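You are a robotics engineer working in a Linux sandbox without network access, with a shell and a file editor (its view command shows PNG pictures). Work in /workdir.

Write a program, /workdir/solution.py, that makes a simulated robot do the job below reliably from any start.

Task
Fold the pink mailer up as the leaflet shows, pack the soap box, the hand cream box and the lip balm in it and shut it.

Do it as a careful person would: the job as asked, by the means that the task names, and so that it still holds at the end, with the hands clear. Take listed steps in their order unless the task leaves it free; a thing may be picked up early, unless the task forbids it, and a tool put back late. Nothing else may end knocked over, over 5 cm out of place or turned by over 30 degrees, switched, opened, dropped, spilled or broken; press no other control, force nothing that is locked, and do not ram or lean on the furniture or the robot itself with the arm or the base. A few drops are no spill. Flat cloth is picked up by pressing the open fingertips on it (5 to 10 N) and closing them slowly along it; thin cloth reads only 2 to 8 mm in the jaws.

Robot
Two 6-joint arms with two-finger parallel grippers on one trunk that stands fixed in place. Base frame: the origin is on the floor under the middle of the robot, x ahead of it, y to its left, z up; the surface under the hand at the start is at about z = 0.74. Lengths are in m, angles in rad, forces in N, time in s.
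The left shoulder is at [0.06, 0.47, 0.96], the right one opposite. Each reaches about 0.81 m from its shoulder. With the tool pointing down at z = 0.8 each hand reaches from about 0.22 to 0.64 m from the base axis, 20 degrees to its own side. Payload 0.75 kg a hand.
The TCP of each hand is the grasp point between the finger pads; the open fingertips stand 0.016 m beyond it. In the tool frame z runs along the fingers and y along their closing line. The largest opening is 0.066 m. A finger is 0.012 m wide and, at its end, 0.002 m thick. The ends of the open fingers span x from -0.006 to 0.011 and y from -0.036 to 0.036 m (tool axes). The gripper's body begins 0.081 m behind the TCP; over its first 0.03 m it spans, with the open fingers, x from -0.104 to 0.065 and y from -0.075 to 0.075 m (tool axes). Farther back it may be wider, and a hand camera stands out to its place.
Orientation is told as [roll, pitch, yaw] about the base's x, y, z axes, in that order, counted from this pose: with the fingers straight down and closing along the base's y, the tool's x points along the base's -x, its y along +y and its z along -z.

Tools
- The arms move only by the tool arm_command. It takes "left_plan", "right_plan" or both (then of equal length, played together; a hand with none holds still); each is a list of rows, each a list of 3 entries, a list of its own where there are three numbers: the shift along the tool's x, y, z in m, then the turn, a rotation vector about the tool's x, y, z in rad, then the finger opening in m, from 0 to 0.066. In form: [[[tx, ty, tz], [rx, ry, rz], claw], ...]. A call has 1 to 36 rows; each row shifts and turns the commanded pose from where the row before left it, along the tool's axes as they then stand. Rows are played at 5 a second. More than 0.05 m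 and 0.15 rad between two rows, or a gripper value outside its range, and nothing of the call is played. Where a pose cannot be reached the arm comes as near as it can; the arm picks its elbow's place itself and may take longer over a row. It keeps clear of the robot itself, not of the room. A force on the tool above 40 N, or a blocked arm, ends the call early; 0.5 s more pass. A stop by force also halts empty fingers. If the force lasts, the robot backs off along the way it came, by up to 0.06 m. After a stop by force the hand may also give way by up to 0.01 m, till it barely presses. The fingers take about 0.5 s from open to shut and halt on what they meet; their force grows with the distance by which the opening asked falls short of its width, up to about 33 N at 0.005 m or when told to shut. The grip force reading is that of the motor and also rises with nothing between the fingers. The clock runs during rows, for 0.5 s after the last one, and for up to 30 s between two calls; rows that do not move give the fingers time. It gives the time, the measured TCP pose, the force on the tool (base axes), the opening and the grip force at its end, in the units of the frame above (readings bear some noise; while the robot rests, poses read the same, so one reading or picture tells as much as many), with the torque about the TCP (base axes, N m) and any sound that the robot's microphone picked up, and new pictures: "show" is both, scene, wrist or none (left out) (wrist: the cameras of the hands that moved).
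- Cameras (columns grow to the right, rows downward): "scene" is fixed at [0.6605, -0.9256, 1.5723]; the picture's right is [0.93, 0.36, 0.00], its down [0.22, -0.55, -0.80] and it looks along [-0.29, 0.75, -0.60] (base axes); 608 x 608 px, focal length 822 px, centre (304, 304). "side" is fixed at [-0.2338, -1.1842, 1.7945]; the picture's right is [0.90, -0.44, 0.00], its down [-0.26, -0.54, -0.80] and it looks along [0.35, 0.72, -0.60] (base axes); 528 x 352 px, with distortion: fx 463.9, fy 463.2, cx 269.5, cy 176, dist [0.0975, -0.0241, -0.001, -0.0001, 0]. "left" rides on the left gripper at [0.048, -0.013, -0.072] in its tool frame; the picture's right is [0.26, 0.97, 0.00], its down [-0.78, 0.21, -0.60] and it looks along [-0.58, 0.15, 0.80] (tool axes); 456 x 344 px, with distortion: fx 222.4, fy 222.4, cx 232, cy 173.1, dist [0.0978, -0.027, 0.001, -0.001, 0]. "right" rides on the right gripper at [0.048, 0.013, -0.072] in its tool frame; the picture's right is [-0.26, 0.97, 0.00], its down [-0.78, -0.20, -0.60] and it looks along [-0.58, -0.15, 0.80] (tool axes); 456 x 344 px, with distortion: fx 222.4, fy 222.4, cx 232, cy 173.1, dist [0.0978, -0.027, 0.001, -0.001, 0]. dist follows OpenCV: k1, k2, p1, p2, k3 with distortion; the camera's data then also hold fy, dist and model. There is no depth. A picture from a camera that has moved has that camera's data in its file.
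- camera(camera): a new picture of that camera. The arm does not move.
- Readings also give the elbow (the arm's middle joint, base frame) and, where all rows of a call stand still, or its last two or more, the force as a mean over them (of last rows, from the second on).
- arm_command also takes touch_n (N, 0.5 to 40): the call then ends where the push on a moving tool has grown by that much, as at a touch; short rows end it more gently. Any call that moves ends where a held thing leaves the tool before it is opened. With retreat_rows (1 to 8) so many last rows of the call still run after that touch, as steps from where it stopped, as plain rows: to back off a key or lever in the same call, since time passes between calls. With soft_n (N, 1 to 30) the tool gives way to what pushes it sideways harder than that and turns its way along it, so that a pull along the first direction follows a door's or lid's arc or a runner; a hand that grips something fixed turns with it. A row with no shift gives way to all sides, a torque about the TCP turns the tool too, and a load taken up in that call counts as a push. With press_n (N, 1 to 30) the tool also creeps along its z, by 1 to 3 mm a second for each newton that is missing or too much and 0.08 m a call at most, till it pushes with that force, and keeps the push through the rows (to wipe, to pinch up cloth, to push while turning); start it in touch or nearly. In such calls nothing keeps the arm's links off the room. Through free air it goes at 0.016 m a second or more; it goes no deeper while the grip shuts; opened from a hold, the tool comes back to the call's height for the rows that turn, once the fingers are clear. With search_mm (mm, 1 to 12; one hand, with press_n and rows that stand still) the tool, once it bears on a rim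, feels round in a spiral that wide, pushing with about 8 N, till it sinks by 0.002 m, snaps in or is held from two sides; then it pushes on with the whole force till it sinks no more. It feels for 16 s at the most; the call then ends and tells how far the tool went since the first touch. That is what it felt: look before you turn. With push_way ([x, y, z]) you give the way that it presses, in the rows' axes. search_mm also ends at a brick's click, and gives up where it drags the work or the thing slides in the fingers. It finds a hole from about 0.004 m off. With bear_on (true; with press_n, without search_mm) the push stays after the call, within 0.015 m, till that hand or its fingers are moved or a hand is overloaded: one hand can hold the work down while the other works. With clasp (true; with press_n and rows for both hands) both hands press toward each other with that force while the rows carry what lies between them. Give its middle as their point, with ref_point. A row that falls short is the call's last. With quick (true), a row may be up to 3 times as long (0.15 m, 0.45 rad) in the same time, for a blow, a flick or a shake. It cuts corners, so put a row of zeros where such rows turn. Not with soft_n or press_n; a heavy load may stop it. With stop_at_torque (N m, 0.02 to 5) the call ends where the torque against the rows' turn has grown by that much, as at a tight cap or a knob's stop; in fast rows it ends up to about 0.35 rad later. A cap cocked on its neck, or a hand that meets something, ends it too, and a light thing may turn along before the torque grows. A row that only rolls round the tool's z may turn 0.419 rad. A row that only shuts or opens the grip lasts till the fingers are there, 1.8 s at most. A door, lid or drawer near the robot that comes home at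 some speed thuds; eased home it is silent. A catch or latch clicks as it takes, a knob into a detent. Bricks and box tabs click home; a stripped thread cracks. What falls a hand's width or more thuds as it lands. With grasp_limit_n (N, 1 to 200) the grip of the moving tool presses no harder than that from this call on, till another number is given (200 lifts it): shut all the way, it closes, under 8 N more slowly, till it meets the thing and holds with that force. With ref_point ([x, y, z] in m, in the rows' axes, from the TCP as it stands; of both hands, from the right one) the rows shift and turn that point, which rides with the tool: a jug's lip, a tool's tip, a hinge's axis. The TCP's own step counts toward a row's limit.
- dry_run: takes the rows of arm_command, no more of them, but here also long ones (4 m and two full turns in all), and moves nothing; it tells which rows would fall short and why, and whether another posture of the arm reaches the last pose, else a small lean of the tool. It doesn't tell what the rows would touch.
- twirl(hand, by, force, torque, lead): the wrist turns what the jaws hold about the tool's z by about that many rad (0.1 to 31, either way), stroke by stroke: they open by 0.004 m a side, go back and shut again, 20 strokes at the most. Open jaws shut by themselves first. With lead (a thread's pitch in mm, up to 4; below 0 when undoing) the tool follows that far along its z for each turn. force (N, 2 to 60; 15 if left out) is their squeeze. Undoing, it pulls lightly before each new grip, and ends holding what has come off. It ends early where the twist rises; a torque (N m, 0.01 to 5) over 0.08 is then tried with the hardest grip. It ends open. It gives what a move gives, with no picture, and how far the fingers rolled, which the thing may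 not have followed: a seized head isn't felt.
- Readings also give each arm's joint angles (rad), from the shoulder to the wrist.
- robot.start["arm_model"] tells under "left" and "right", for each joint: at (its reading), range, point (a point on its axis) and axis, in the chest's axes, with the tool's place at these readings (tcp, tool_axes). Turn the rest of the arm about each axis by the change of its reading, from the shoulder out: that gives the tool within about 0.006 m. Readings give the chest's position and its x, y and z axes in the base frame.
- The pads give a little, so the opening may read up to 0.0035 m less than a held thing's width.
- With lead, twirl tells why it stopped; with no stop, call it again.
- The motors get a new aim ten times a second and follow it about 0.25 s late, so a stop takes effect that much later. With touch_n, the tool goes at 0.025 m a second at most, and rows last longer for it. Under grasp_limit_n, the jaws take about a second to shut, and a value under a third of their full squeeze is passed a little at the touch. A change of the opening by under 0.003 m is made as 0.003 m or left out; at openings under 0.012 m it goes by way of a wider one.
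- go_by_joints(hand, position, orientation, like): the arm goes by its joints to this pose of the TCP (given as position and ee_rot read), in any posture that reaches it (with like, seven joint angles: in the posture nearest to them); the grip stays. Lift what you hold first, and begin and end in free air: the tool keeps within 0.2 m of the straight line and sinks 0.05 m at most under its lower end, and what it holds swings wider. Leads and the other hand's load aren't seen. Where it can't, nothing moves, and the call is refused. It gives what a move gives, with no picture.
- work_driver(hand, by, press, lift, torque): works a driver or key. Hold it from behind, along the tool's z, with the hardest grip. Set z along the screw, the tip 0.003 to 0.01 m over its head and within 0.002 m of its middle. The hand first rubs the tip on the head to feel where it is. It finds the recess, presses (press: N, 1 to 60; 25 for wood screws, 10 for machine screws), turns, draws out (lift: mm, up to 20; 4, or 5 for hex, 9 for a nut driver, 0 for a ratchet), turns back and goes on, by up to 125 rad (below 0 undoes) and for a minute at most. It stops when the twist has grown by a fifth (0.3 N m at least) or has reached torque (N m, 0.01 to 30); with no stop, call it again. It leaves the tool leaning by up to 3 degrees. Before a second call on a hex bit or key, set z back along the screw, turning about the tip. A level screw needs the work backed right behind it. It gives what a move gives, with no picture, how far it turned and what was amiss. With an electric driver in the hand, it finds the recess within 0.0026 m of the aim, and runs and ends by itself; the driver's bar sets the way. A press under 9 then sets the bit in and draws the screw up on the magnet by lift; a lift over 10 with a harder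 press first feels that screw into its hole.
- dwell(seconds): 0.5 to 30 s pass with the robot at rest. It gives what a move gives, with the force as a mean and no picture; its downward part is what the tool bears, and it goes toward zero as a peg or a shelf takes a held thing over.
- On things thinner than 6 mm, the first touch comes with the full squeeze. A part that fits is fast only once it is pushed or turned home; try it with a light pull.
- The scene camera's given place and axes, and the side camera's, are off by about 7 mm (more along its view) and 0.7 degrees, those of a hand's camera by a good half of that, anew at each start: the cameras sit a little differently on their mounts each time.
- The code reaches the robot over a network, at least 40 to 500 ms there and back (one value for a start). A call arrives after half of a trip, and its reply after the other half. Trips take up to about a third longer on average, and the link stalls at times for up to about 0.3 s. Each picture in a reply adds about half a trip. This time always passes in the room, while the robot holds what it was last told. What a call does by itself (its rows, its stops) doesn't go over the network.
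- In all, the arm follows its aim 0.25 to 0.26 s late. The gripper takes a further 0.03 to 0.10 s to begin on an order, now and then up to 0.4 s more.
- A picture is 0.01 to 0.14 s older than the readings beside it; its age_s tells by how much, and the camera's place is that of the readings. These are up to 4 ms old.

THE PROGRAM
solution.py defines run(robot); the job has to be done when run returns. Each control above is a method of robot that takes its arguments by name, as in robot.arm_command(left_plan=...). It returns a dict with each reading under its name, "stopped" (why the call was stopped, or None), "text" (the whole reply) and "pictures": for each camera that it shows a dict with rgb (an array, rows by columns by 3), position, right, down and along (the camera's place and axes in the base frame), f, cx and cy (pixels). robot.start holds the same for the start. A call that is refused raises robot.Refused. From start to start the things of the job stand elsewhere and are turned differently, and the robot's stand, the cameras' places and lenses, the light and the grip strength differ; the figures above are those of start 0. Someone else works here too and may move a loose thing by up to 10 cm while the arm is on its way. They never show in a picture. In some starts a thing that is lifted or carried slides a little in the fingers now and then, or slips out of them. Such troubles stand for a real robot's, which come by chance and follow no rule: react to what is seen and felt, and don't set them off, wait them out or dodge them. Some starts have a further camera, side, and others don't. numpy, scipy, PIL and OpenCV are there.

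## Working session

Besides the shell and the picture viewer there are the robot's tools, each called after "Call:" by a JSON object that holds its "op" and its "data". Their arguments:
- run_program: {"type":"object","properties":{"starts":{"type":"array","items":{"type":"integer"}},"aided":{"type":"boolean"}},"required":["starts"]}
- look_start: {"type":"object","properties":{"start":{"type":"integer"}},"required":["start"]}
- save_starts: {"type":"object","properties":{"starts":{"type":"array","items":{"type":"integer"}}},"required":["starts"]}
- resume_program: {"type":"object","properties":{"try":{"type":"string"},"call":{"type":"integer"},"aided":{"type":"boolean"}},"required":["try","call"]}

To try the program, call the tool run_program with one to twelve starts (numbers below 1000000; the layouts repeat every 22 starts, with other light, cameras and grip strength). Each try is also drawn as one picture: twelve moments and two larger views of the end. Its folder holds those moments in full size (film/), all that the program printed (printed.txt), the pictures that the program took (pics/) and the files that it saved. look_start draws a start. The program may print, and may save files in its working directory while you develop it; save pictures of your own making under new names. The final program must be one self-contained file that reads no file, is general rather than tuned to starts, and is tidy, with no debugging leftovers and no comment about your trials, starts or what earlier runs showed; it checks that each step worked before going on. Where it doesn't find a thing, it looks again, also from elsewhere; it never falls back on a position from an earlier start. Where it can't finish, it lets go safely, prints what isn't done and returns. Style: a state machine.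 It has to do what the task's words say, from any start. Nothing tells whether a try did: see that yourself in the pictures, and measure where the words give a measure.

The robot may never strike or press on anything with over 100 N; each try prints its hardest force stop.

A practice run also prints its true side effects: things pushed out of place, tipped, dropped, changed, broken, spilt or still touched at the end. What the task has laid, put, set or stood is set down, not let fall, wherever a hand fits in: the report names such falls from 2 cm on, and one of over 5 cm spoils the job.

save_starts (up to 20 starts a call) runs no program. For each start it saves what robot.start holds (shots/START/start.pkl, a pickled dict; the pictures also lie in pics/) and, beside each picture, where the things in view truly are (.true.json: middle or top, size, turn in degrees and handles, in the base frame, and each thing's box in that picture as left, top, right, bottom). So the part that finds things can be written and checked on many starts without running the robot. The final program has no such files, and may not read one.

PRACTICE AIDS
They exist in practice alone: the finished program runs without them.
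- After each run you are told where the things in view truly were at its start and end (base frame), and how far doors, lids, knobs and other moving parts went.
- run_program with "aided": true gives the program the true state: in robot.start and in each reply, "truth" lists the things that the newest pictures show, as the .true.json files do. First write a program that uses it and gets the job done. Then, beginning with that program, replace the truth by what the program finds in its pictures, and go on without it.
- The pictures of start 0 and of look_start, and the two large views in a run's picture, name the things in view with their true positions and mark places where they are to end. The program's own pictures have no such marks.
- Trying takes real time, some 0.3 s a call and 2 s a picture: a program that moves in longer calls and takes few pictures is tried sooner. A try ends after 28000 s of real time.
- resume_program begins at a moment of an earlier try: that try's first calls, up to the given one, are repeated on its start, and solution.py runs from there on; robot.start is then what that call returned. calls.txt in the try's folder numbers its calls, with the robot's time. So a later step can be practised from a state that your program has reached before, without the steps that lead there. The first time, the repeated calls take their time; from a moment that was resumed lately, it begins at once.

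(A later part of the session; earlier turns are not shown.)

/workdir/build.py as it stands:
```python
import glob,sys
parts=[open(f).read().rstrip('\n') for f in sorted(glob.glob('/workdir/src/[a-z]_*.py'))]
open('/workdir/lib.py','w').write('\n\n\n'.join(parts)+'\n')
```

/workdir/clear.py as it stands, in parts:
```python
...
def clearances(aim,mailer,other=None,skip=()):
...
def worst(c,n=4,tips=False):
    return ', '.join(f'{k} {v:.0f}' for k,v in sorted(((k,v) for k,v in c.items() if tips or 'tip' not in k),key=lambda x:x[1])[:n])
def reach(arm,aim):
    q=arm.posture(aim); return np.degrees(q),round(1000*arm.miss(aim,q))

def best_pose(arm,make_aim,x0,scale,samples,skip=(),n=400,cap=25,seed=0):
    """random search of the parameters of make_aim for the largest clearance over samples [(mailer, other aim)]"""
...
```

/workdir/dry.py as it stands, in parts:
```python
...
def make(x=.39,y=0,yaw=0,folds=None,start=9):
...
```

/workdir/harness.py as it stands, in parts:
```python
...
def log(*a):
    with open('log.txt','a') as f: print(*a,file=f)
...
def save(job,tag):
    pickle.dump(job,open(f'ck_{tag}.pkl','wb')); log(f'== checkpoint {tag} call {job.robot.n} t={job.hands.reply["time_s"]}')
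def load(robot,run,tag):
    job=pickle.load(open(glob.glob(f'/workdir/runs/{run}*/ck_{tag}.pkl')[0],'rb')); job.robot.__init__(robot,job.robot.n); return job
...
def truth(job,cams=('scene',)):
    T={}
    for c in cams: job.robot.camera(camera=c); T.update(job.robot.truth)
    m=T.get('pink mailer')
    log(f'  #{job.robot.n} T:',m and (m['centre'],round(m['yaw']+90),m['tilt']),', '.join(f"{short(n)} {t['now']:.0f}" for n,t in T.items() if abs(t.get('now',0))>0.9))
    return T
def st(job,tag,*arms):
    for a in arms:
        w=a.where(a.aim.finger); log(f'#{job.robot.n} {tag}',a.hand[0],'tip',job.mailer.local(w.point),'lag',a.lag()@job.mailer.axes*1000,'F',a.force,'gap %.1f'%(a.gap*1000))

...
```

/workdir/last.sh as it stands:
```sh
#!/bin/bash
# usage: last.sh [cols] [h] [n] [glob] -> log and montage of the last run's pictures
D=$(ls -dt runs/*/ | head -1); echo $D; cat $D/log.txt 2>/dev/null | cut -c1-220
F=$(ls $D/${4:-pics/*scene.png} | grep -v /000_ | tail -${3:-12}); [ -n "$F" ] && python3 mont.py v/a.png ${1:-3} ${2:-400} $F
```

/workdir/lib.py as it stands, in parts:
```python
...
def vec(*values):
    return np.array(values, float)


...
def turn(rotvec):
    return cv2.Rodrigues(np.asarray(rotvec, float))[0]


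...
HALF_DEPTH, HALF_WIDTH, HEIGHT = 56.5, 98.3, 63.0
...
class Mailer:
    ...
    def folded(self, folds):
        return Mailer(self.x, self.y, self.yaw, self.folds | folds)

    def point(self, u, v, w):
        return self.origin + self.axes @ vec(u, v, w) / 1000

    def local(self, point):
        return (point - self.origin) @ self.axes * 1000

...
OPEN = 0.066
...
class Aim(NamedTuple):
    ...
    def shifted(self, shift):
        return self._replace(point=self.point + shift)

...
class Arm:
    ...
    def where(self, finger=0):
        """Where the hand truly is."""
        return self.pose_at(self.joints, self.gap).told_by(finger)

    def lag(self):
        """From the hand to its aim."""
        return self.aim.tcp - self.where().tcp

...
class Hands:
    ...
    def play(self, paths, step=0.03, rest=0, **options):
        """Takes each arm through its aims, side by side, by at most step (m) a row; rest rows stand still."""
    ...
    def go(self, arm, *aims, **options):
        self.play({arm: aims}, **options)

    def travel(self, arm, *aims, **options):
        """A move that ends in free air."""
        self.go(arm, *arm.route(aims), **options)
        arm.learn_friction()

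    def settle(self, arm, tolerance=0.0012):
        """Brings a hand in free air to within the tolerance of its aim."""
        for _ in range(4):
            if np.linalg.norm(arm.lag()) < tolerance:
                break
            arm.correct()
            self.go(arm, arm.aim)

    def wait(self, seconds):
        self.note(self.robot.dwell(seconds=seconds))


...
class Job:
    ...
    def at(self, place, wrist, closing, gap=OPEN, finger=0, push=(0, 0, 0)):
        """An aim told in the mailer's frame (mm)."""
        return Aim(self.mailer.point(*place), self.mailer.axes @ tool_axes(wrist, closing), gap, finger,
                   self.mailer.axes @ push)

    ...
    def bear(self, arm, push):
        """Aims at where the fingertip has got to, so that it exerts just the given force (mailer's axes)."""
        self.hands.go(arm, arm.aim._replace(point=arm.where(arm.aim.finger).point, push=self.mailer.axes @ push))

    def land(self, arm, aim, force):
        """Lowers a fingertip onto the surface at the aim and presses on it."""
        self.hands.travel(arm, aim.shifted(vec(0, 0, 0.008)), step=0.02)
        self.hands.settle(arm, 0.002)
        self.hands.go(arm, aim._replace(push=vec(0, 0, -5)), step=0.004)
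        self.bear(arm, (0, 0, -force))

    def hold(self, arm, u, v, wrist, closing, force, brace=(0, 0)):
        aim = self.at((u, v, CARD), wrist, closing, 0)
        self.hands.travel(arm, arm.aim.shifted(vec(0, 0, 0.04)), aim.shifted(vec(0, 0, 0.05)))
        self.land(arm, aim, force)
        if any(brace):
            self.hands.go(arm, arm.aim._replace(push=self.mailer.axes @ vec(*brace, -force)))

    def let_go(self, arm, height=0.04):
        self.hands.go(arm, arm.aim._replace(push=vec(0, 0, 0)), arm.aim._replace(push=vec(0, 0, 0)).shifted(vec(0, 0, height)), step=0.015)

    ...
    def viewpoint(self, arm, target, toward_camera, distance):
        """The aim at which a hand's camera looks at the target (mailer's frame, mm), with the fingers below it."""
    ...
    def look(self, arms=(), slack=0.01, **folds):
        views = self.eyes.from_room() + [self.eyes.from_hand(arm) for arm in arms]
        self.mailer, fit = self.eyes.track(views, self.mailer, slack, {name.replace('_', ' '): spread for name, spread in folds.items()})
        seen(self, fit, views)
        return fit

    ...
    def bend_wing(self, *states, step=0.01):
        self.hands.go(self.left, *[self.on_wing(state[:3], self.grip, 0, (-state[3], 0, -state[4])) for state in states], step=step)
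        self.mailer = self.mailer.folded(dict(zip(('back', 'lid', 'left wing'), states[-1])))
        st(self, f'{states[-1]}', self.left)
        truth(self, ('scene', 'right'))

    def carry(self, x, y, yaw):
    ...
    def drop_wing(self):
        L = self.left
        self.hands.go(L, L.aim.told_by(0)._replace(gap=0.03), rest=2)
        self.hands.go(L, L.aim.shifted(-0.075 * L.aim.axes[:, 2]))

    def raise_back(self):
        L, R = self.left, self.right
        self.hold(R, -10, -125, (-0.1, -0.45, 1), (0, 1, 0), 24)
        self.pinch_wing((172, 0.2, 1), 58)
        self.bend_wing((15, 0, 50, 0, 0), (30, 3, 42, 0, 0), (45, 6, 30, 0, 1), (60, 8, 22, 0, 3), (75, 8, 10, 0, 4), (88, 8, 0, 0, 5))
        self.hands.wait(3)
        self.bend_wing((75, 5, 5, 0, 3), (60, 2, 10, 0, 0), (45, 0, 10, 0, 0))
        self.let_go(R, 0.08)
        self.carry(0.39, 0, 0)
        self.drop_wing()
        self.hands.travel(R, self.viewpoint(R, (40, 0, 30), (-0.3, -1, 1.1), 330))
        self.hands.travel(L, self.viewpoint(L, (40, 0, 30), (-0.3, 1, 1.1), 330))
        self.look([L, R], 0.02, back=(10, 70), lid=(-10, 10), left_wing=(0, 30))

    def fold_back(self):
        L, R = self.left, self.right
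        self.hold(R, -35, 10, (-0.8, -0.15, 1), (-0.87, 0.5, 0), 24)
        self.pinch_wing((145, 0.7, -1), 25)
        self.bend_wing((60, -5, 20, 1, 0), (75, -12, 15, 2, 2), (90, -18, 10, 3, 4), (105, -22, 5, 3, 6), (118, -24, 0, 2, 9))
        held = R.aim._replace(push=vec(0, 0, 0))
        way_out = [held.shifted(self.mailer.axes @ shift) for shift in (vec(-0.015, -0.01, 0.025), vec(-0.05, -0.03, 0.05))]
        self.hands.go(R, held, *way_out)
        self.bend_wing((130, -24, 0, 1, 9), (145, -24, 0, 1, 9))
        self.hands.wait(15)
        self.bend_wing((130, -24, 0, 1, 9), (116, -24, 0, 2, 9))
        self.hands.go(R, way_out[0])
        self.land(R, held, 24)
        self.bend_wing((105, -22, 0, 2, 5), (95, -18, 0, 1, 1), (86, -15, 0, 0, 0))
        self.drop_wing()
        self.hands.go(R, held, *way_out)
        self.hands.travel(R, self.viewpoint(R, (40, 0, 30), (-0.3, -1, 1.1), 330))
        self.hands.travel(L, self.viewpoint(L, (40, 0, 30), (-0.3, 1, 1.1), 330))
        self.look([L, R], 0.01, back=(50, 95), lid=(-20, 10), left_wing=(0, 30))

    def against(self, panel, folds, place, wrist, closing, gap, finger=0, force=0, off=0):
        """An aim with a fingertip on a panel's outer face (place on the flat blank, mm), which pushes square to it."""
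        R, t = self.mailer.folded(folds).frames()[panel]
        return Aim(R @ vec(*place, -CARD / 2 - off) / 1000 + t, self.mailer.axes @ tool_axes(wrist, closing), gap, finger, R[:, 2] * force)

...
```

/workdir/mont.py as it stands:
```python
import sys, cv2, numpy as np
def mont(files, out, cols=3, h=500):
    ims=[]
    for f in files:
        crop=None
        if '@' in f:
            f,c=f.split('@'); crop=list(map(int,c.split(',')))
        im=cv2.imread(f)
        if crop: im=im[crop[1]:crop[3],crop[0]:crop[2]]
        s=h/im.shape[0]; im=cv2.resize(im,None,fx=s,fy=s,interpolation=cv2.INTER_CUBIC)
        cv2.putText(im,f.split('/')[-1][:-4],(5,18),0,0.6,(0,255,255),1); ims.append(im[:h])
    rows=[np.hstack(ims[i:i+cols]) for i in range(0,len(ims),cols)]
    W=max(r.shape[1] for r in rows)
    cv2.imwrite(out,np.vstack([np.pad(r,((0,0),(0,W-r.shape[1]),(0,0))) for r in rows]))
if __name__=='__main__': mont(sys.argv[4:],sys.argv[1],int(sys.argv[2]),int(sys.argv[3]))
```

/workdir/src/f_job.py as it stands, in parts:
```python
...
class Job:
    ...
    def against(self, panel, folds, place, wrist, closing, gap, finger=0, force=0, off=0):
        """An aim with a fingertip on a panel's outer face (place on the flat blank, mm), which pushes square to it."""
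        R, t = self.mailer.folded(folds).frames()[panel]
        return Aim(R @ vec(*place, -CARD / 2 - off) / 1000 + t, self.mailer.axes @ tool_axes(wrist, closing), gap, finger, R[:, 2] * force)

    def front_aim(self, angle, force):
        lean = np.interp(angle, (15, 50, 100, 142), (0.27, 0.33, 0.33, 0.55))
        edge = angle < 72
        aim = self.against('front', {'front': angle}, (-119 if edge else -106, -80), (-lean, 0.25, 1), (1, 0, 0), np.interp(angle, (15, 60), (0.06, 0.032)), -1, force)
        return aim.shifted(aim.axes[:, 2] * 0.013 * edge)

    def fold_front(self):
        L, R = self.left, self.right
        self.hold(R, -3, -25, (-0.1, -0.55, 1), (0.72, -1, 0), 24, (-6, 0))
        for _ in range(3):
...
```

```bash
cd /workdir && cat > solution.py <<'EOF'
import sys; sys.path.insert(0,'/workdir')
from lib import *
from harness import *
def T(j):
    j.robot.camera(camera='left'); t=j.robot.truth; m=t.get('pink mailer'); log('     ',m and (m['centre'],m['yaw']+90),t['pink mailer front wall']['now'])
def run(robot):
    j=load(robot,'027','back'); L,R=j.left,j.right; H=j.hands
    j.hold(R, -3, -25, (-0.1, -0.55, 1), (0.72, -1, 0), 20); st(j,'hold',R); T(j)
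    wrist=vec(-.3,.2,1); closing=(1,0,0); up=vec(0,0,1); inward=vec(1,0,0)
    for attempt in range(2):
        start=j.at((-127,25,.5),wrist,closing,OPEN,-1)
        H.travel(L,start.shifted(vec(0,0,.05))); j.land(L,start,2.5); h=j.mailer.local(L.aim.point)[2]
        H.go(L,j.at((-119,25,h),wrist,closing,OPEN,-1,-3*up),step=.003); st(j,'touch',L)
        for f in (4,8,11):
            H.play({L:[j.at((-118,25,h),wrist,closing,OPEN,-1,f*inward-3*up)],R:[R.aim._replace(push=j.mailer.axes@vec(-.7*f,0,-20))]}); st(j,f,L,R); T(j)
        hinge=j.mailer.local(L.where(-1).point)+62.5*inward
        for a in np.radians([4,8,12,17,24,35]):
            H.go(L,j.at(hinge+62.5*(up*np.sin(a)-inward*np.cos(a))+1*up,wrist,closing,OPEN,-1,11*inward*np.cos(a/1.3))); st(j,round(np.degrees(a)),L); T(j)
            if L.lag()[0]<-.015: break
        away=L.where(-1).shifted(vec(-.012,0,.01))
        H.play({L:[away,away.shifted(vec(-.02,0,0))],R:[R.aim._replace(push=vec(0,0,-20))]*2}); T(j)
EOF
```

```text
(no output)
```

Call:
{"op": "resume_program", "data": {"try": "027_start9", "call": 114, "aided": true}}

```text
start 9: the program ran to its end; ended at 229 s after 42 calls; force stops 0; side effects: giveaway is still touched; picture: runs/029_start9/film.png
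truly, at the start (base frame, m): pink mailer middle [0.342, 0.004, 0.741], turned -90.0 degrees; soap box middle [0.456, -0.199, 0.748], turned -177.0 degrees; pink mailer inside top [0.346, 0.005, 0.743], turned -90.0 degrees; hand cream box middle [0.344, -0.295, 0.748], turned 63.0 degrees; lip balm middle [0.6, 0.242, 0.748], turned 17.0 degrees; caddy handle middle [0.375, -0.405, 0.812], turned -180.0 degrees; pink mailer left outer wall middle [0.342, 0.134, 0.741], turned to -0.0 degrees (shut 90.0, open 0.0); pink mailer left wall top middle [0.341, 0.169, 0.741], turned to 0.0 degrees (shut 90.0, open 0.0); pink mailer left front ear middle [0.255, 0.124, 0.741], turned to -0.0 degrees (shut 90.0, open 0.0); pink mailer left inner wall middle [0.341, 0.204, 0.741], turned to 0.0 degrees (shut 90.0, open 0.0); pink mailer left back ear middle [0.428, 0.125, 0.741], turned to 0.0 degrees (shut 90.0, open 0.0); pink mailer right inner wall middle [0.344, -0.195, 0.741], turned to 0.0 degrees (shut 90.0, open 0.0); pink mailer right wall top middle [0.343, -0.16, 0.741], turned to 0.0 degrees (shut 90.0, open 0.0); pink mailer front wall middle [0.255, 0.004, 0.741], turned to 0.0 degrees (shut 90.0, open 0.0); pink mailer right back ear middle [0.43, -0.115, 0.741], turned to 0.0 degrees (shut 90.0, open 0.0); pink mailer back wall middle [0.431, 0.005, 0.741], turned to -0.0 degrees (shut 90.0, open 0.0)
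truly, at the end (base frame, m): pink mailer middle [0.384, 0.005, 0.741], turned -95.0 degrees; soap box middle [0.47, -0.202, 0.748], turned 176.0 degrees; pink mailer inside top [0.388, 0.005, 0.743], turned -95.0 degrees; hand cream box middle [0.344, -0.295, 0.748], turned 63.0 degrees; lip balm middle [0.6, 0.242, 0.748], turned 17.0 degrees; pink mailer front wall middle [0.297, 0.012, 0.742], turned to 0.2 degrees (shut 90.0, open 0.0); pink mailer back wall middle [0.447, 0.0, 0.772], turned to 78.0 degrees (shut 90.0, open 0.0); pink mailer right outer wall middle [0.373, -0.125, 0.742], turned to 0.1 degrees (shut 90.0, open 0.0); pink mailer left front ear middle [0.308, 0.132, 0.742], turned to 0.4 degrees (shut 90.0, open 0.0); pink mailer right back ear middle [0.437, -0.12, 0.771], turned to -1.1 degrees (shut 90.0, open 0.0); pink mailer right front ear middle [0.288, -0.107, 0.742], turned to 1.2 degrees (shut 90.0, open 0.0); pink mailer right wall top middle [0.371, -0.159, 0.742], turned to 0.3 degrees (shut 90.0, open 0.0); pink mailer lid middle [0.468, -0.002, 0.856], turned to -3.2 degrees (shut 90.0, open 0.0); pink mailer left outer wall middle [0.395, 0.134, 0.742], turned to 0.1 degrees (shut 90.0, open 0.0); pink mailer right lid wing middle [0.458, -0.112, 0.857], turned to 1.0 degrees (shut 90.0, open 0.0); pink mailer right inner wall middle [0.368, -0.194, 0.742], turned to -0.0 degrees (shut 90.0, open 0.0)
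truly, parts that move: pink mailer left outer wall turns from 90 (shut) to 0 (open) degrees: -0 at the start, -0 to 0.4 on the way, 0.1 at the end; pink mailer left wall top turns from 90 (shut) to 0 (open) degrees: 0 at the start, 0 to 0 on the way, -0 at the end; pink mailer left front ear turns from 90 (shut) to 0 (open) degrees: -0 at the start, -0 to 0.4 on the way, 0.4 at the end; pink mailer left inner wall turns from 90 (shut) to 0 (open) degrees: 0 at the start, 0 to 0 on the way, -0 at the end; pink mailer left back ear turns from 90 (shut) to 0 (open) degrees: 0 at the start, -1.1 to 0 on the way, -1.1 at the end; pink mailer right inner wall turns from 90 (shut) to 0 (open) degrees: 0 at the start, 0 to 0 on the way, -0 at the end; pink mailer right wall top turns from 90 (shut) to 0 (open) degrees: 0 at the start, 0 to 0.3 on the way, 0.3 at the end; pink mailer front wall turns from 90 (shut) to 0 (open) degrees: 0 at the start, 0 to 3.7 on the way, 0.2 at the end
```

```bash
cd /workdir && ./last.sh 4 330 8 'seen*.jpg' 2>/dev/null
```

```text
runs/029_start9/
#119 hold r tip [ -1.6 -26.6   3.7] lag [0.4 0.1 1. ] F [ 3.6  5.7 19.7] gap 0.0
      ([0.381, 0.006, 0.741], -3.0) 0.0
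#126 touch l tip [-123.7   26.5    0.8] lag [ 5.4 -0.8 -0.2] F [-5.1  7.3  9.1] gap 64.5
#127 4 l tip [-120.3   26.8    0.4] lag [ 2.7 -0.9  0.2] F [-6.5  3.1  1.9] gap 65.1
#127 4 r tip [ -1.9 -26.6   3.7] lag [0.7 0.1 0.9] F [ 4.9  3.4 20.7] gap 0.0
      ([0.381, 0.006, 0.741], -3.0) 0.0
#129 8 l tip [-120.4   26.5    0.5] lag [ 2.6 -0.6 -0.1] F [-9.   3.3  0.3] gap 65.9
#129 8 r tip [ -2.3 -26.8   3.6] lag [1.1 0.3 1.1] F [ 6.5  2.4 18.5] gap 0.0
      ([0.381, 0.006, 0.741], -3.0) 0.0
#131 11 l tip [-119.    27.2    0.5] lag [ 1.3 -1.2 -0.2] F [-10.9   4.    0.8] gap 65.9
#131 11 r tip [ -2.5 -27.4   3.2] lag [1.2 0.9 1.4] F [ 4.5 -3.4 26.8] gap 0.0
      ([0.382, 0.006, 0.741], -3.0) 0.1
#133 4 l tip [-117.5   28.2    4.5] lag [-1.  -0.2  1. ] F [-7.  -4.4 -2.4] gap 65.9
      ([0.383, 0.005, 0.741], -4.0) 3.7
#135 8 l tip [-91.9  42.8  10.4] lag [-25.2 -16.1  -0.4] F [ 0.6  0.  -1.7] gap 64.3
      ([0.384, 0.005, 0.741], -4.0) 0.8
      ([0.384, 0.005, 0.741], -4.0) 0.8
#144 touch l tip [-124.9   27.1    0.6] lag [ 6.4 -1.2  0. ] F [-7.1  9.4 11.6] gap 64.8
#145 4 l tip [-117.5   26.9   -0.2] lag [-0.  -1.3  0.6] F [-5.2  1.9  2.2] gap 65.1
#145 4 r tip [ -3.4 -28.5   3.1] lag [2.1 2.  1.4] F [ 4.3  1.3 17.7] gap 0.0
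      ([0.384, 0.005, 0.741], -4.0) 0.8
#147 8 l tip [-117.2   26.3    0.6] lag [-0.6 -0.6 -0.3] F [-9.7  2.1  0.7] gap 65.9
#147 8 r tip [ -3.2 -28.    3.4] lag [1.9 1.5 1.2] F [ 7.2  1.5 22.1] gap 0.0
      ([0.384, 0.005, 0.741], -4.0) 0.8
#149 11 l tip [-116.2   25.2    0.9] lag [-1.4  0.6 -0.8] F [-11.1   1.3  -0.6] gap 65.9
#149 11 r tip [ -3.6 -28.1   3.3] lag [2.3 1.6 1.3] F [ 8.6  0.  20.2] gap 0.0
      ([0.384, 0.005, 0.741], -5.0) 0.7
#151 4 l tip [-104.    28.6    6.7] lag [-10.9  -3.2  -0.6] F [-1.1 -1.2 -0.6] gap 64.3
      ([0.384, 0.005, 0.741], -5.0) 0.2
#153 8 l tip [-84.2  36.6  14.1] lag [-29.9 -12.3  -3.9] F [-0.6 -0.6 -1.3] gap 64.3
      ([0.384, 0.005, 0.741], -5.0) 0.2
      ([0.384, 0.005, 0.741], -5.0) 0.2
```

```bash
cd /workdir && python3 - <<'EOF'
s=open('/workdir/src/f_job.py').read()
i=s.index('    def front_aim')
s=s[:i]+'''    def front_aim(self, angle, force):
        lean = np.interp(angle, (15, 50, 100, 142), (0.27, 0.33, 0.33, 0.55))
        edge = angle < 72
        aim = self.against('front', {'front': angle}, (-119 if edge else -106, -82), (-lean, -PL, 1), (1, 0, 0), np.interp(angle, (15, 60), (0.06, 0.032)), -1, force)
        return aim.shifted(aim.axes[:, 2] * 0.013 * edge)


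PL = 0.5
'''
open('/workdir/src/f_job.py','w').write(s)
EOF
python3 build.py; cat > t10.py <<'EOF'
import dry,clear,lib; from lib import *
j=dry.make(folds={'back':80,'lid':-3,'left wing':15})
S=[(j.mailer,j.at((-119,-82,0),(-.3,-lib.PL,1),(1,0,0),OPEN,-1)),(j.mailer.folded({'front':55}),j.at((-92,-82,52),(-.3,-lib.PL,1),(1,0,0),OPEN,-1))]
S+=[(j.mailer.folded({'front':a}),j.front_aim(a,0)) for a in(90,115,142)]
for m,a in S: print(*clear.reach(j.right,a),clear.worst(clear.clearances(a,m),3))
for sp in (-90,-135,180,-45):
  clear.best_pose(j.left,lambda x:j.at((x[0],x[1],3),(x[2],x[3],1),(np.cos(np.radians(x[4])),np.sin(np.radians(x[4])),0),0),[30,-55,-.25,.25,sp],np.array([8,5,.15,.15,25]),S,skip=('base',),n=130,cap=12)
EOF
time python3 t10.py
```

```text
[ 57.  29. 122. 140.   2.  11.] 0 f-|right front ear 7, f-|front 7, f+|right front ear 20
[ 53.  22. 119.  17.  10. 130.] 0 f-|front 8, f-|right front ear 9, rail|platform 49
[ 52.  24. 116.  15.   9. 131.] 0 f-|front 4, f-|right front ear 4, f+|right front ear 23
[ 51.  26. 115.  -2.   6. 147.] 0 f-|right front ear 7, f-|front 8, f+|right front ear 19
[  52.   29.  115.  -93.    6. -120.] 0 f-|right front ear 9, f-|front 10, f+|right front ear 18
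[31.0, -55.48, -0.14, 0.49, -95.9] score -4 cam|lid -0, rail|hand 1, f-|front 4, rail|front 5, f+|front 5 [  53.   56.   63.   16.   37. -147.]
[27.93, -50.19, -0.03, 0.41, -97.4] score -6 cam|lid -1, rail|hand 2, rail|back 6, f-|front 8, f+|front 8 [  51.   58.   57.   17.   48. -147.]
[32.6, -53.64, -0.12, 0.33, 180.5] score -3 rail|lid -0, cam|hand -0, rail|front 5, rail|back 10, f+|front 11 [ 53.  59.  53.   8.  49. 140.]
[30.75, -47.62, -0.09, 0.47, 0.17] score -6 rail|lid -0, brk|hand 0, rail|front 7, rail|back 7, cam|back 11 [ 51.  57.  60.  18.  42. -49.]
real	0m48.271s
user	0m47.438s
sys	0m0.172s
```

```bash
cd /workdir && cat > exp.py <<'EOF'
from lib import *
from harness import *
def T(j):
    j.robot.camera(camera='left'); t=j.robot.truth; m=t.get('pink mailer'); log('     ',m and (m['centre'],m['yaw']+90),t['pink mailer front wall']['now'])
def lift(j,F,T=T,st=st):
    L,R=j.left,j.right; H=j.hands
    wrist=vec(-.3,.4,1); closing=(1,0,0); up=vec(0,0,1); inward=vec(1,0,0); V=-20
    start=j.at((-126,V,.5),wrist,closing,OPEN,-1)
    H.travel(L,start.shifted(vec(0,0,.05))); j.land(L,start,4); h=j.mailer.local(L.aim.point)[2]
    H.go(L,j.at((-119,V,h),wrist,closing,OPEN,-1,-5*up),step=.003)
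    H.play({L:[j.at((-118,V,h),wrist,closing,OPEN,-1,F*inward-5*up)],R:[R.aim._replace(push=j.mailer.axes@vec(-.7*F,0,-20))]}); st(j,F,L,R)
    hinge=j.mailer.local(L.where(-1).point)+62.5*inward
    A=np.radians([0,7,14,21,28,35,42,50])
    H.play({L:[j.at(hinge+62.5*(up*np.sin(a)-inward*np.cos(a))+2*up,wrist,closing,OPEN,-1,F*inward*np.cos(a*1.3)) for a in A],
            R:[R.aim._replace(push=j.mailer.axes@vec(-.7*F*np.cos(a*1.3),0,-20)) for a in A]},step=.008); st(j,'up',L,R); T(j)
    away=L.where(-1).shifted(vec(-.012,0,.01))
    H.play({L:[away,away.shifted(vec(-.02,0,0))],R:[R.aim._replace(push=vec(0,0,-20))]*2}); T(j)
def hold(j): j.hold(j.right, -3, -50, (-0.1, -0.55, 1), (0.72, -1, 0), 20)
EOF
cat > t9.py <<'EOF'
import dry,clear,lib,exp; from lib import *
j=dry.make(folds={'back':80,'lid':-3,'left wing':15}); dry.VERB=1
exp.hold(j); exp.lift(j,16,lambda j:0,lambda *a:0)
EOF
python3 t9.py | awk 'NR%2==1'; cat > solution.py <<'EOF'
import sys; sys.path.insert(0,'/workdir')
from exp import *
def run(robot):
    j=load(robot,'027','back'); hold(j); lift(j,16); save(j,'lifted')
EOF
```

```text
hold:769 r  [ 46.  33.  99.  35.  28. 158.]  
land:764 r  [ 46.  40.  98.  44.  23. 148.]  f-tip|base -1, f+tip|base -1, f+|base 6
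lift:9 l  [ 67.  33.  95. -14.  27.  -9.]  
land:764 l  [ 67.  39.  95. -18.  20.  -5.]  rail|platform 14
lift:10 l  [ 66.  40.  94. -16.  21.  -7.]  f-tip|front -1, rail|hand 14
lift:11 r  [ 46.  40.  98.  44.  23. 148.]  f-tip|base -1, f+tip|base -1, f+|base 6, rail|hand 13
lift:14 r  [ 46.  40.  98.  44.  23. 148.]  f-tip|base -1, f+tip|base -1, rail|hand 6, f+|base 6
lift:17 r  [ 46.  40.  98.  44.  23. 148.]  f-tip|base -1, f+tip|base -1, f+|base 6, rail|hand 7
```

Call:
{"op": "resume_program", "data": {"try": "027_start9", "call": 114, "aided": true}}

```text
start 9: the program ran to its end; ended at 217 s after 19 calls; force stops 0; side effects: giveaway is still touched; picture: runs/030_start9/film.png
truly, at the start (base frame, m): pink mailer middle [0.342, 0.004, 0.741], turned -90.0 degrees; soap box middle [0.456, -0.199, 0.748], turned -177.0 degrees; pink mailer inside top [0.346, 0.005, 0.743], turned -90.0 degrees; hand cream box middle [0.344, -0.295, 0.748], turned 63.0 degrees; lip balm middle [0.6, 0.242, 0.748], turned 17.0 degrees; caddy handle middle [0.375, -0.405, 0.812], turned -180.0 degrees; pink mailer left outer wall middle [0.342, 0.134, 0.741], turned to -0.0 degrees (shut 90.0, open 0.0); pink mailer left wall top middle [0.341, 0.169, 0.741], turned to 0.0 degrees (shut 90.0, open 0.0); pink mailer left front ear middle [0.255, 0.124, 0.741], turned to -0.0 degrees (shut 90.0, open 0.0); pink mailer left inner wall middle [0.341, 0.204, 0.741], turned to 0.0 degrees (shut 90.0, open 0.0); pink mailer left back ear middle [0.428, 0.125, 0.741], turned to 0.0 degrees (shut 90.0, open 0.0); pink mailer right inner wall middle [0.344, -0.195, 0.741], turned to 0.0 degrees (shut 90.0, open 0.0); pink mailer right wall top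 middle [0.343, -0.16, 0.741], turned to 0.0 degrees (shut 90.0, open 0.0); pink mailer front wall middle [0.255, 0.004, 0.741], turned to 0.0 degrees (shut 90.0, open 0.0); pink mailer right back ear middle [0.43, -0.115, 0.741], turned to 0.0 degrees (shut 90.0, open 0.0); pink mailer back wall middle [0.431, 0.005, 0.741], turned to -0.0 degrees (shut 90.0, open 0.0)
truly, at the end (base frame, m): pink mailer middle [0.383, 0.007, 0.741], turned -94.0 degrees; soap box middle [0.47, -0.202, 0.748], turned 176.0 degrees; pink mailer inside top [0.387, 0.007, 0.743], turned -94.0 degrees; hand cream box middle [0.344, -0.295, 0.748], turned 63.0 degrees; lip balm middle [0.6, 0.242, 0.748], turned 17.0 degrees; pink mailer right outer wall middle [0.375, -0.122, 0.742], turned to 0.1 degrees (shut 90.0, open 0.0); pink mailer front wall middle [0.296, 0.013, 0.742], turned to 0.0 degrees (shut 90.0, open 0.0); pink mailer right back ear middle [0.438, -0.117, 0.771], turned to -1.1 degrees (shut 90.0, open 0.0); pink mailer right front ear middle [0.289, -0.107, 0.742], turned to 1.2 degrees (shut 90.0, open 0.0); pink mailer back wall middle [0.446, 0.003, 0.772], turned to 78.0 degrees (shut 90.0, open 0.0); pink mailer right wall top middle [0.372, -0.157, 0.742], turned to 0.3 degrees (shut 90.0, open 0.0); pink mailer right inner wall middle [0.37, -0.191, 0.742], turned to -0.0 degrees (shut 90.0, open 0.0); pink mailer right lid wing middle [0.459, -0.108, 0.857], turned to 1.0 degrees (shut 90.0, open 0.0); pink mailer lid middle [0.467, 0.002, 0.856], turned to -3.2 degrees (shut 90.0, open 0.0); pink mailer left front ear middle [0.305, 0.133, 0.742], turned to 0.4 degrees (shut 90.0, open 0.0); pink mailer left outer wall middle [0.392, 0.137, 0.742], turned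 to 0.2 degrees (shut 90.0, open 0.0)
truly, parts that move: pink mailer left outer wall turns from 90 (shut) to 0 (open) degrees: -0 at the start, -0 to 0.3 on the way, 0.2 at the end; pink mailer left wall top turns from 90 (shut) to 0 (open) degrees: 0 at the start, 0 to 0 on the way, 0 at the end; pink mailer left front ear turns from 90 (shut) to 0 (open) degrees: -0 at the start, -0 to 0.4 on the way, 0.4 at the end; pink mailer left inner wall turns from 90 (shut) to 0 (open) degrees: 0 at the start, 0 to 0 on the way, -0 at the end; pink mailer left back ear turns from 90 (shut) to 0 (open) degrees: 0 at the start, -1.1 to 0 on the way, -1.1 at the end; pink mailer right inner wall turns from 90 (shut) to 0 (open) degrees: 0 at the start, 0 to 0 on the way, -0 at the end; pink mailer right wall top turns from 90 (shut) to 0 (open) degrees: 0 at the start, 0 to 0.3 on the way, 0.3 at the end; pink mailer front wall turns from 90 (shut) to 0 (open) degrees: 0 at the start, 0 to 0.1 on the way, 0 at the end
```

```bash
cd /workdir && ./last.sh 4 330 8 'seen*.jpg' 2>/dev/null
```

```text
runs/030_start9/
#129 16 l tip [-119.2  -18.     1.9] lag [ 1.3 -1.  -1.2] F [-15.1   4.4   0. ] gap 65.9
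#129 16 r tip [ -3.1 -50.6   4.1] lag [ 0.5 -0.6  0.1] F [13.5  1.6 21.1] gap 0.0
#130 up l tip [-74.7  -6.9  51.6] lag [-20.9 -11.4  -0. ] F [-0.1 -0.2 -0.7] gap 64.3
#130 up r tip [ -4.  -51.7   3.9] lag [1.3 0.5 0.2] F [ 1.3 -2.6 19.3] gap 0.0
      ([0.383, 0.007, 0.741], -4.0) 0.0
      ([0.383, 0.007, 0.741], -4.0) 0.0
== checkpoint lifted call 133 t=217.2
```

```bash
cd /workdir && python3 - <<'EOF'
s=open('exp.py').read()
s=s.replace("wrist=vec(-.3,.4,1)","wrist=vec(-.3,.3,1)").replace("V=-20","V=-17")
s=s.replace("F*inward-5*up)],R","F*inward-13*up)],R")
s=s.replace("A=np.radians([0,7,14,21,28,35,42,50])","A=np.radians([0,7,14,21,28,35,42,50])")
open('exp.py','w').write(s)
EOF
sed -i 's/lift(j,16)/lift(j,17)/' solution.py
```

```text
(no output)
```

Call:
{"op": "resume_program", "data": {"try": "027_start9", "call": 114, "aided": true}}

```text
start 9: the program ran to its end; ended at 216 s after 17 calls; force stops 0; side effects: giveaway is still touched; picture: runs/031_start9/film.png
truly, at the start (base frame, m): pink mailer middle [0.342, 0.004, 0.741], turned -90.0 degrees; soap box middle [0.456, -0.199, 0.748], turned -177.0 degrees; pink mailer inside top [0.346, 0.005, 0.743], turned -90.0 degrees; hand cream box middle [0.344, -0.295, 0.748], turned 63.0 degrees; lip balm middle [0.6, 0.242, 0.748], turned 17.0 degrees; caddy handle middle [0.375, -0.405, 0.812], turned -180.0 degrees; pink mailer left outer wall middle [0.342, 0.134, 0.741], turned to -0.0 degrees (shut 90.0, open 0.0); pink mailer left wall top middle [0.341, 0.169, 0.741], turned to 0.0 degrees (shut 90.0, open 0.0); pink mailer left front ear middle [0.255, 0.124, 0.741], turned to -0.0 degrees (shut 90.0, open 0.0); pink mailer left inner wall middle [0.341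, 0.204, 0.741], turned to 0.0 degrees (shut 90.0, open 0.0); pink mailer left back ear middle [0.428, 0.125, 0.741], turned to 0.0 degrees (shut 90.0, open 0.0); pink mailer right inner wall middle [0.344, -0.195, 0.741], turned to 0.0 degrees (shut 90.0, open 0.0); pink mailer right wall top middle [0.343, -0.16, 0.741], turned to 0.0 degrees (shut 90.0, open 0.0); pink mailer front wall middle [0.255, 0.004, 0.741], turned to 0.0 degrees (shut 90.0, open 0.0); pink mailer right back ear middle [0.43, -0.115, 0.741], turned to 0.0 degrees (shut 90.0, open 0.0); pink mailer back wall middle [0.431, 0.005, 0.741], turned to -0.0 degrees (shut 90.0, open 0.0)
truly, at the end (base frame, m): pink mailer middle [0.381, 0.007, 0.741], turned -93.0 degrees; soap box middle [0.47, -0.202, 0.748], turned 176.0 degrees; pink mailer inside top [0.385, 0.007, 0.743], turned -93.0 degrees; hand cream box middle [0.344, -0.295, 0.748], turned 63.0 degrees; lip balm middle [0.6, 0.242, 0.748], turned 17.0 degrees; pink mailer right outer wall middle [0.374, -0.123, 0.742], turned to 0.0 degrees (shut 90.0, open 0.0); pink mailer front wall middle [0.294, 0.012, 0.742], turned to 0.0 degrees (shut 90.0, open 0.0); pink mailer right back ear middle [0.438, -0.116, 0.771], turned to -1.1 degrees (shut 90.0, open 0.0); pink mailer back wall middle [0.444, 0.003, 0.773], turned to 78.2 degrees (shut 90.0, open 0.0); pink mailer right front ear middle [0.288, -0.108, 0.742], turned to 1.2 degrees (shut 90.0, open 0.0); pink mailer right wall top middle [0.372, -0.158, 0.742], turned to 0.3 degrees (shut 90.0, open 0.0); pink mailer right inner wall middle [0.37, -0.192, 0.742], turned to -0.0 degrees (shut 90.0, open 0.0); pink mailer right lid wing middle [0.458, -0.108, 0.857], turned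 to 1.0 degrees (shut 90.0, open 0.0); pink mailer lid middle [0.465, 0.002, 0.856], turned to -3.2 degrees (shut 90.0, open 0.0); pink mailer left front ear middle [0.301, 0.131, 0.742], turned to 0.4 degrees (shut 90.0, open 0.0); pink mailer left outer wall middle [0.388, 0.137, 0.742], turned to 0.2 degrees (shut 90.0, open 0.0)
truly, parts that move: pink mailer left outer wall turns from 90 (shut) to 0 (open) degrees: -0 at the start, -0 to 0.3 on the way, 0.2 at the end; pink mailer left wall top turns from 90 (shut) to 0 (open) degrees: 0 at the start, 0 to 0 on the way, 0 at the end; pink mailer left front ear turns from 90 (shut) to 0 (open) degrees: -0 at the start, -0 to 0.4 on the way, 0.4 at the end; pink mailer left inner wall turns from 90 (shut) to 0 (open) degrees: 0 at the start, 0 to 0 on the way, -0 at the end; pink mailer left back ear turns from 90 (shut) to 0 (open) degrees: 0 at the start, -1.1 to 0 on the way, -1.1 at the end; pink mailer right inner wall turns from 90 (shut) to 0 (open) degrees: 0 at the start, 0 to 0 on the way, -0 at the end; pink mailer right wall top turns from 90 (shut) to 0 (open) degrees: 0 at the start, 0 to 0.3 on the way, 0.3 at the end; pink mailer front wall turns from 90 (shut) to 0 (open) degrees: 0 at the start, 0 to 0 on the way, 0 at the end
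```

```bash
cd /workdir && ./last.sh 4 330 8 'seen*.jpg' 2>/dev/null
```

```text
runs/031_start9/
#127 17 l tip [-120.7  -15.2    0.4] lag [ 2.9 -0.6 -0.2] F [-17.9   6.2  19.4] gap 65.9
#127 17 r tip [ -3.4 -50.6   3.4] lag [0.7 0.4 0.9] F [13.  -0.5 23.4] gap 0.0
#128 up l tip [-75.1  -5.9  51.2] lag [-21.9  -9.7  -1.3] F [ 0.6 -0.2 -1. ] gap 64.3
#128 up r tip [ -4.1 -50.8   4.1] lag [1.4 0.5 0.2] F [ 1.8 -3.9 21.3] gap 0.0
      ([0.381, 0.007, 0.741], -3.0) 0.0
      ([0.381, 0.007, 0.741], -3.0) 0.0
== checkpoint lifted call 131 t=215.9
```

```bash
cd /workdir && python3 - <<'EOF'
s=open('/workdir/src/f_job.py').read()
a=s.index("        self.drop_wing()\n        self.hands.go(R, held, *way_out)\n"); b=s.index("    def against(")
s=s[:a]+'''        self.hands.go(R, held, *way_out)

'''+s[b:]
i=s.index('    def front_aim')
s=s[:i]+'''    def front_aim(self, angle, force):
        lean = np.interp(angle, (30, 60, 100, 142), (0.42, 0.33, 0.33, 0.55))
        edge = angle < 72
        aim = self.against('front', {'front': angle}, (-119 if edge else -106, 80), (-lean, -0.15, 1), (1, 0, 0),
                           np.interp(angle, (20, 70), (OPEN, 0.032)), -1, force)
        return aim.shifted(aim.axes[:, 2] * 0.014 * edge)

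    def rocked(self, aim, angle):
        pivot, rock = self.mailer.point(HALF_DEPTH, 0, 0), turn(self.mailer.axes[:, 1] * np.radians(angle))
        return aim._replace(point=pivot + rock @ (aim.point - pivot), axes=rock @ aim.axes)

    def prop_front(self):
        L, R = self.left, self.right
        level = L.aim
        self.carry(0.395, 0, 0)
        level = L.aim.shifted(vec(0, 0, -0.002))
        self.hands.go(L, self.rocked(level, 9), step=0.005)
        truth(self)
        prop = self.at((-111, 80, 1), (-0.42, -0.15, 1), (1, 0, 0), OPEN, -1)
        outside = prop.shifted(self.mailer.axes @ vec(-0.016, 0, 0.006))
        self.hands.travel(R, outside.shifted(vec(0, 0, 0.07)), outside)
        self.hands.settle(R, 0.002)
        self.hands.go(R, prop.shifted(vec(0, 0, 0.003)), prop._replace(push=vec(0, 0, -5)), step=0.004)
        self.bear(R, (0, 0, -6))
        st(self, 'prop', R)
        self.hands.go(L, self.rocked(level, 5), step=0.004)
        truth(self)
        self.drop_wing()
        truth(self)

    def fold_front(self):
        L, R = self.left, self.right
        self.hold(L, -5, 150, (-0.06, 0.54, 1), (0, 1, 0), 22)
        truth(self)
        st(self, 'held', L, R)
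        for steps in ((14, 5), (30, 6), (45, 6)), ((60, 6), (75, 6), (90, 7), (108, 8)), ((120, 8), (132, 9), (142, 10)):
            aims = [self.front_aim(a, f) for a, f in steps]
            self.hands.play({R: aims, L: [L.aim._replace(push=vec(*-0.6 * aim.push[:2], -22)) for aim in aims]}, step=0.008)
            st(self, f'front {steps[-1]}', R)
            truth(self)
        self.hands.wait(15)
        aims = [self.front_aim(a, f) for a, f in ((130, 7), (115, 4), (100, 2), (85, 0), (74, 0))]
        self.hands.play({R: aims, L: [L.aim._replace(push=vec(*-0.6 * aim.push[:2], -22)) for aim in aims]}, step=0.008)
        self.mailer = self.mailer.folded({'front': 82})
        self.let_go(R, 0.06)
        self.let_go(L, 0.06)
        self.hands.travel(R, self.viewpoint(R, (0, 0, 30), (-0.3, -1, 1.1), 330))
        self.hands.travel(L, self.viewpoint(L, (0, 0, 30), (-0.3, 1, 1.1), 330))
        self.look([L, R], 0.01, front=(0, 100), back=(70, 90), lid=(-20, 10), left_wing=(0, 30))
'''
s=s.replace("self.bend_wing((105, -22, 0, 2, 5), (95, -18, 0, 1, 1), (86, -15, 0, 0, 0))","self.bend_wing((105, -22, 0, 2, 5), (92, -14, 5, 1, 1), (80, -4, 10, 0, 0))")
open('/workdir/src/f_job.py','w').write(s)
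EOF
python3 build.py; cat > t9.py <<'EOF'
import dry,clear,lib; from lib import *
j=dry.make(folds={'back':41,'lid':0,'left wing':15})
j.fold_back(); j.prop_front(); j.fold_front()
EOF
python3 t9.py | grep -v 'tip|'; cat > solution.py <<'EOF'
import sys; sys.path.insert(0,'/workdir')
from lib import *
from harness import *
def run(robot):
    j=load(robot,'023','raised'); j.fold_back(); save(j,'back'); j.prop_front(); save(j,'prop'); j.fold_front(); save(j,'front')
EOF
```

```text
pinch_wing:836 l  [ 25.  49.  72.  58.  64. 133.]  f-|L.wing 2
pinch_wing:837 l  [ 23.  53.  67.  57.  66. 132.]  f-|L.wing 4
prop_front:915 l  [24. 43. 86. 69. 56. 91.]  f+|L.wing -1
prop_front:919 r MISS 13 [ 73.  52.  66. -25.  50. 172.]  rail|platform 7, cam|platform 8
prop_front:924 l  [25. 41. 90. 71. 53. 86.]  f+|L.wing -1
drop_wing:862 l  [17. 33. 95. 66. 59. 87.]  f+|L.wing 1
fold_front:936 r MISS 10 [ 70.  52.  61. -20.  54. 172.]  f-|front 0
fold_front:936 r  [ 66.  55.  53. -18.  57. 165.]  f-|front 0
fold_front:936 r  [ 66.  57.  54. -29.  53. 172.]  cam|hand 8
fold_front:941 r  [ 68.  52.  57. -16.  57. 166.]  f-|front 1, cam|hand 12
```

```bash
cd /workdir && python3 - <<'EOF'
s=open('/workdir/src/f_job.py').read()
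s=s.replace("""(-lean, -0.15, 1), (1, 0, 0),
                           np.interp(angle, (20, 70), (OPEN, 0.032)), -1, force)""","""(-lean, -0.15, 1), (-1, 0, 0),
                           np.interp(angle, (20, 70), (OPEN, 0.032)), 1, force)""")
s=s.replace("(-0.42, -0.15, 1), (1, 0, 0), OPEN, -1)","(-0.42, -0.15, 1), (-1, 0, 0), OPEN, 1)")
s=s.replace("        level = L.aim\n","").replace("self.carry(0.395, 0, 0)","self.carry(0.40, 0, 0)")
open('/workdir/src/f_job.py','w').write(s)
EOF
python3 build.py; python3 t9.py | grep -v 'tip|'
```

```text
pinch_wing:836 l  [ 25.  49.  72.  58.  64. 133.]  f-|L.wing 2
pinch_wing:837 l  [ 23.  53.  67.  57.  66. 132.]  f-|L.wing 4
prop_front:914 l  [24. 44. 84. 68. 57. 92.]  f+|L.wing -1
prop_front:918 r  [ 73.  54.  62. -25.  52.  -2.]  rail|platform 5
prop_front:923 l  [24. 41. 89. 71. 53. 87.]  f+|L.wing -1
drop_wing:862 l  [17. 34. 93. 66. 60. 87.]  f+|L.wing 1
fold_front:935 r  [ 70.  54.  57. -20.  56.  -9.]  f+|front 0, f+|L.front ear 4
fold_front:935 r  [ 66.  57.  47. -17.  60. -16.]  f+|front 0, f+|L.front ear 5
fold_front:940 r  [ 67.  55.  52. -16.  59. -15.]  f+|front 1
```

Call:
{"op": "resume_program", "data": {"try": "023_start9", "call": 71, "aided": true}}

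```text
start 9: the program ran to its end; ended at 236 s after 74 calls; force stops 0; side effects: none; picture: runs/032_start9/film.png
truly, at the start (base frame, m): pink mailer middle [0.342, 0.004, 0.741], turned -90.0 degrees; soap box middle [0.456, -0.199, 0.748], turned -177.0 degrees; pink mailer inside top [0.346, 0.005, 0.743], turned -90.0 degrees; hand cream box middle [0.344, -0.295, 0.748], turned 63.0 degrees; lip balm middle [0.6, 0.242, 0.748], turned 17.0 degrees; caddy handle middle [0.375, -0.405, 0.812], turned -180.0 degrees; pink mailer left outer wall middle [0.342, 0.134, 0.741], turned to -0.0 degrees (shut 90.0, open 0.0); pink mailer left wall top middle [0.341, 0.169, 0.741], turned to 0.0 degrees (shut 90.0, open 0.0); pink mailer left front ear middle [0.255, 0.124, 0.741], turned to -0.0 degrees (shut 90.0, open 0.0); pink mailer left inner wall middle [0.341, 0.204, 0.741], turned to 0.0 degrees (shut 90.0, open 0.0); pink mailer left back ear middle [0.428, 0.125, 0.741], turned to 0.0 degrees (shut 90.0, open 0.0); pink mailer right inner wall middle [0.344, -0.195, 0.741], turned to 0.0 degrees (shut 90.0, open 0.0); pink mailer right wall top middle [0.343, -0.16, 0.741], turned to 0.0 degrees (shut 90.0, open 0.0); pink mailer front wall middle [0.255, 0.004, 0.741], turned to 0.0 degrees (shut 90.0, open 0.0); pink mailer right back ear middle [0.43, -0.115, 0.741], turned to 0.0 degrees (shut 90.0, open 0.0); pink mailer back wall middle [0.431, 0.005, 0.741], turned to -0.0 degrees (shut 90.0, open 0.0)
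truly, at the end (base frame, m): pink mailer middle [0.4, 0.008, 0.742], turned -94.0 degrees; soap box middle [0.472, -0.202, 0.748], turned 174.0 degrees; pink mailer inside top [0.404, 0.007, 0.743], turned -94.0 degrees; hand cream box middle [0.344, -0.295, 0.748], turned 63.0 degrees; lip balm middle [0.6, 0.242, 0.748], turned 17.0 degrees; pink mailer right lid wing middle [0.484, -0.109, 0.854], turned to 1.0 degrees (shut 90.0, open 0.0); pink mailer left lid wing middle [0.494, 0.111, 0.856], turned to 13.8 degrees (shut 90.0, open 0.0); pink mailer right wall top middle [0.389, -0.157, 0.742], turned to 0.3 degrees (shut 90.0, open 0.0); pink mailer right back ear middle [0.457, -0.117, 0.77], turned to -1.0 degrees (shut 90.0, open 0.0); pink mailer right inner wall middle [0.386, -0.191, 0.742], turned to -0.0 degrees (shut 90.0, open 0.0); pink mailer left front ear middle [0.322, 0.133, 0.742], turned to 1.2 degrees (shut 90.0, open 0.0); pink mailer right outer wall middle [0.391, -0.122, 0.742], turned to 0.1 degrees (shut 90.0, open 0.0); pink mailer left wall top middle [0.411, 0.172, 0.742], turned to 0.4 degrees (shut 90.0, open 0.0); pink mailer left outer wall middle [0.409, 0.137, 0.741], turned to -0.0 degrees (shut 90.0, open 0.0); pink mailer left back ear middle [0.473, 0.123, 0.77], turned to -1.0 degrees (shut 90.0, open 0.0); pink mailer left inner wall middle [0.414, 0.206, 0.742], turned to 0.0 degrees (shut 90.0, open 0.0)
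truly, parts that move: pink mailer left outer wall turns from 90 (shut) to 0 (open) degrees: -0 at the start, -0 to 1 on the way, -0 at the end; pink mailer left wall top turns from 90 (shut) to 0 (open) degrees: 0 at the start, 0 to 0.4 on the way, 0.4 at the end; pink mailer left front ear turns from 90 (shut) to 0 (open) degrees: -0 at the start, -0 to 1.2 on the way, 1.2 at the end; pink mailer left inner wall turns from 90 (shut) to 0 (open) degrees: 0 at the start, 0 to 0 on the way, 0 at the end; pink mailer left back ear turns from 90 (shut) to 0 (open) degrees: 0 at the start, -6.4 to 0 on the way, -1 at the end; pink mailer right inner wall turns from 90 (shut) to 0 (open) degrees: 0 at the start, 0 to 0 on the way, -0 at the end; pink mailer right wall top turns from 90 (shut) to 0 (open) degrees: 0 at the start, 0 to 0.3 on the way, 0.3 at the end; pink mailer front wall turns from 90 (shut) to 0 (open) degrees: 0 at the start, 0 to 0.2 on the way, 0 at the end
```

```bash
cd /workdir && ./last.sh 4 330 8 2>/dev/null | tail -n +9
```

```text
  #95 T: ([0.385, 0.007, 0.741], -2, 0) L.lid wing 3, L.back ear -1, R.front ear 1, lid -18, back 115, R.lid wing 1
#104 (80, -4, 10, 0, 0) l tip [72.2 94.6 88.3] lag [ 1.9  3.7 -0.1] F [-2.7 -1.3 -1. ] gap 1.9
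  #106 T: ([0.385, 0.007, 0.741], -2, 0) L.lid wing 11, L.back ear -1, back 81, lid -5, R.front ear 1
== checkpoint back call 107 t=173.0
  #109 T: ([0.397, 0.006, 0.745], -4, 1) L.lid wing 14, L.back ear -1, R.front ear 1, lid -5, back 80
  #111 T: ([0.398, 0.007, 0.744], -4, 1) L.lid wing 14, L.back ear -1, R.front ear 1, lid -5, L.outer 1, back 72
#118 prop r tip [-112.3   79.5    2.9] lag [0.6 0.2 0.1] F [1.4 3.7 9.1] gap 65.1
  #120 T: ([0.399, 0.008, 0.742], -4, 0) L.lid wing 14, L.front ear 1, L.back ear -1, lid -5, back 75, R.front ear 1
  #123 T: ([0.399, 0.008, 0.742], -4, 0) L.front ear 1, L.lid wing 14, L.back ear -1, back 75, lid -5, R.front ear 1
== checkpoint prop call 123 t=189.3
  #129 T: ([0.399, 0.008, 0.742], -4, 0) L.front ear 1, L.back ear -1, L.lid wing 14, back 75, R.front ear 1, lid -5
#129 held l tip [ -5.7 148.8   4.3] lag [0.6 0.4 0.5] F [-1.2  1.1 26.3] gap 0.0
#129 held r tip [-111.9   80.     3. ] lag [ 0.3 -0.1 -0.1] F [2.1 4.2 6.3] gap 65.1
#130 front (45, 6) r tip [-79.1  75.5  33. ] lag [-17.3   6.6  -1.8] F [ 0.2  0.  -1.7] gap 49.1
  #131 T: ([0.399, 0.008, 0.742], -4, 0) L.back ear -1, L.front ear 1, back 75, L.lid wing 14, lid -5, R.front ear 1
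#132 front (108, 8) r tip [-13.3  62.9  47.6] lag [-29.   17.1   1.2] F [-2.5 -4.2  0.6] gap 32.4
  #133 T: ([0.399, 0.008, 0.742], -4, 0) L.back ear -1, L.front ear 1, back 75, L.lid wing 14, lid -5, R.back ear -1
#134 front (142, 10) r tip [ 2.9 59.5 14.2] lag [-21.6  19.9  18.9] F [0.6 1.  0.8] gap 32.4
  #135 T: ([0.399, 0.008, 0.742], -4, 0) back 75, L.back ear -1, L.front ear 1, L.lid wing 14, lid -5, R.back ear -1
  #145 SEEN 0.396 0.005 -4 share 0.84 n 1506 err -4 -3 0| back 75/? lid -5/? L.wing 13/14
== checkpoint front call 145 t=235.6
```

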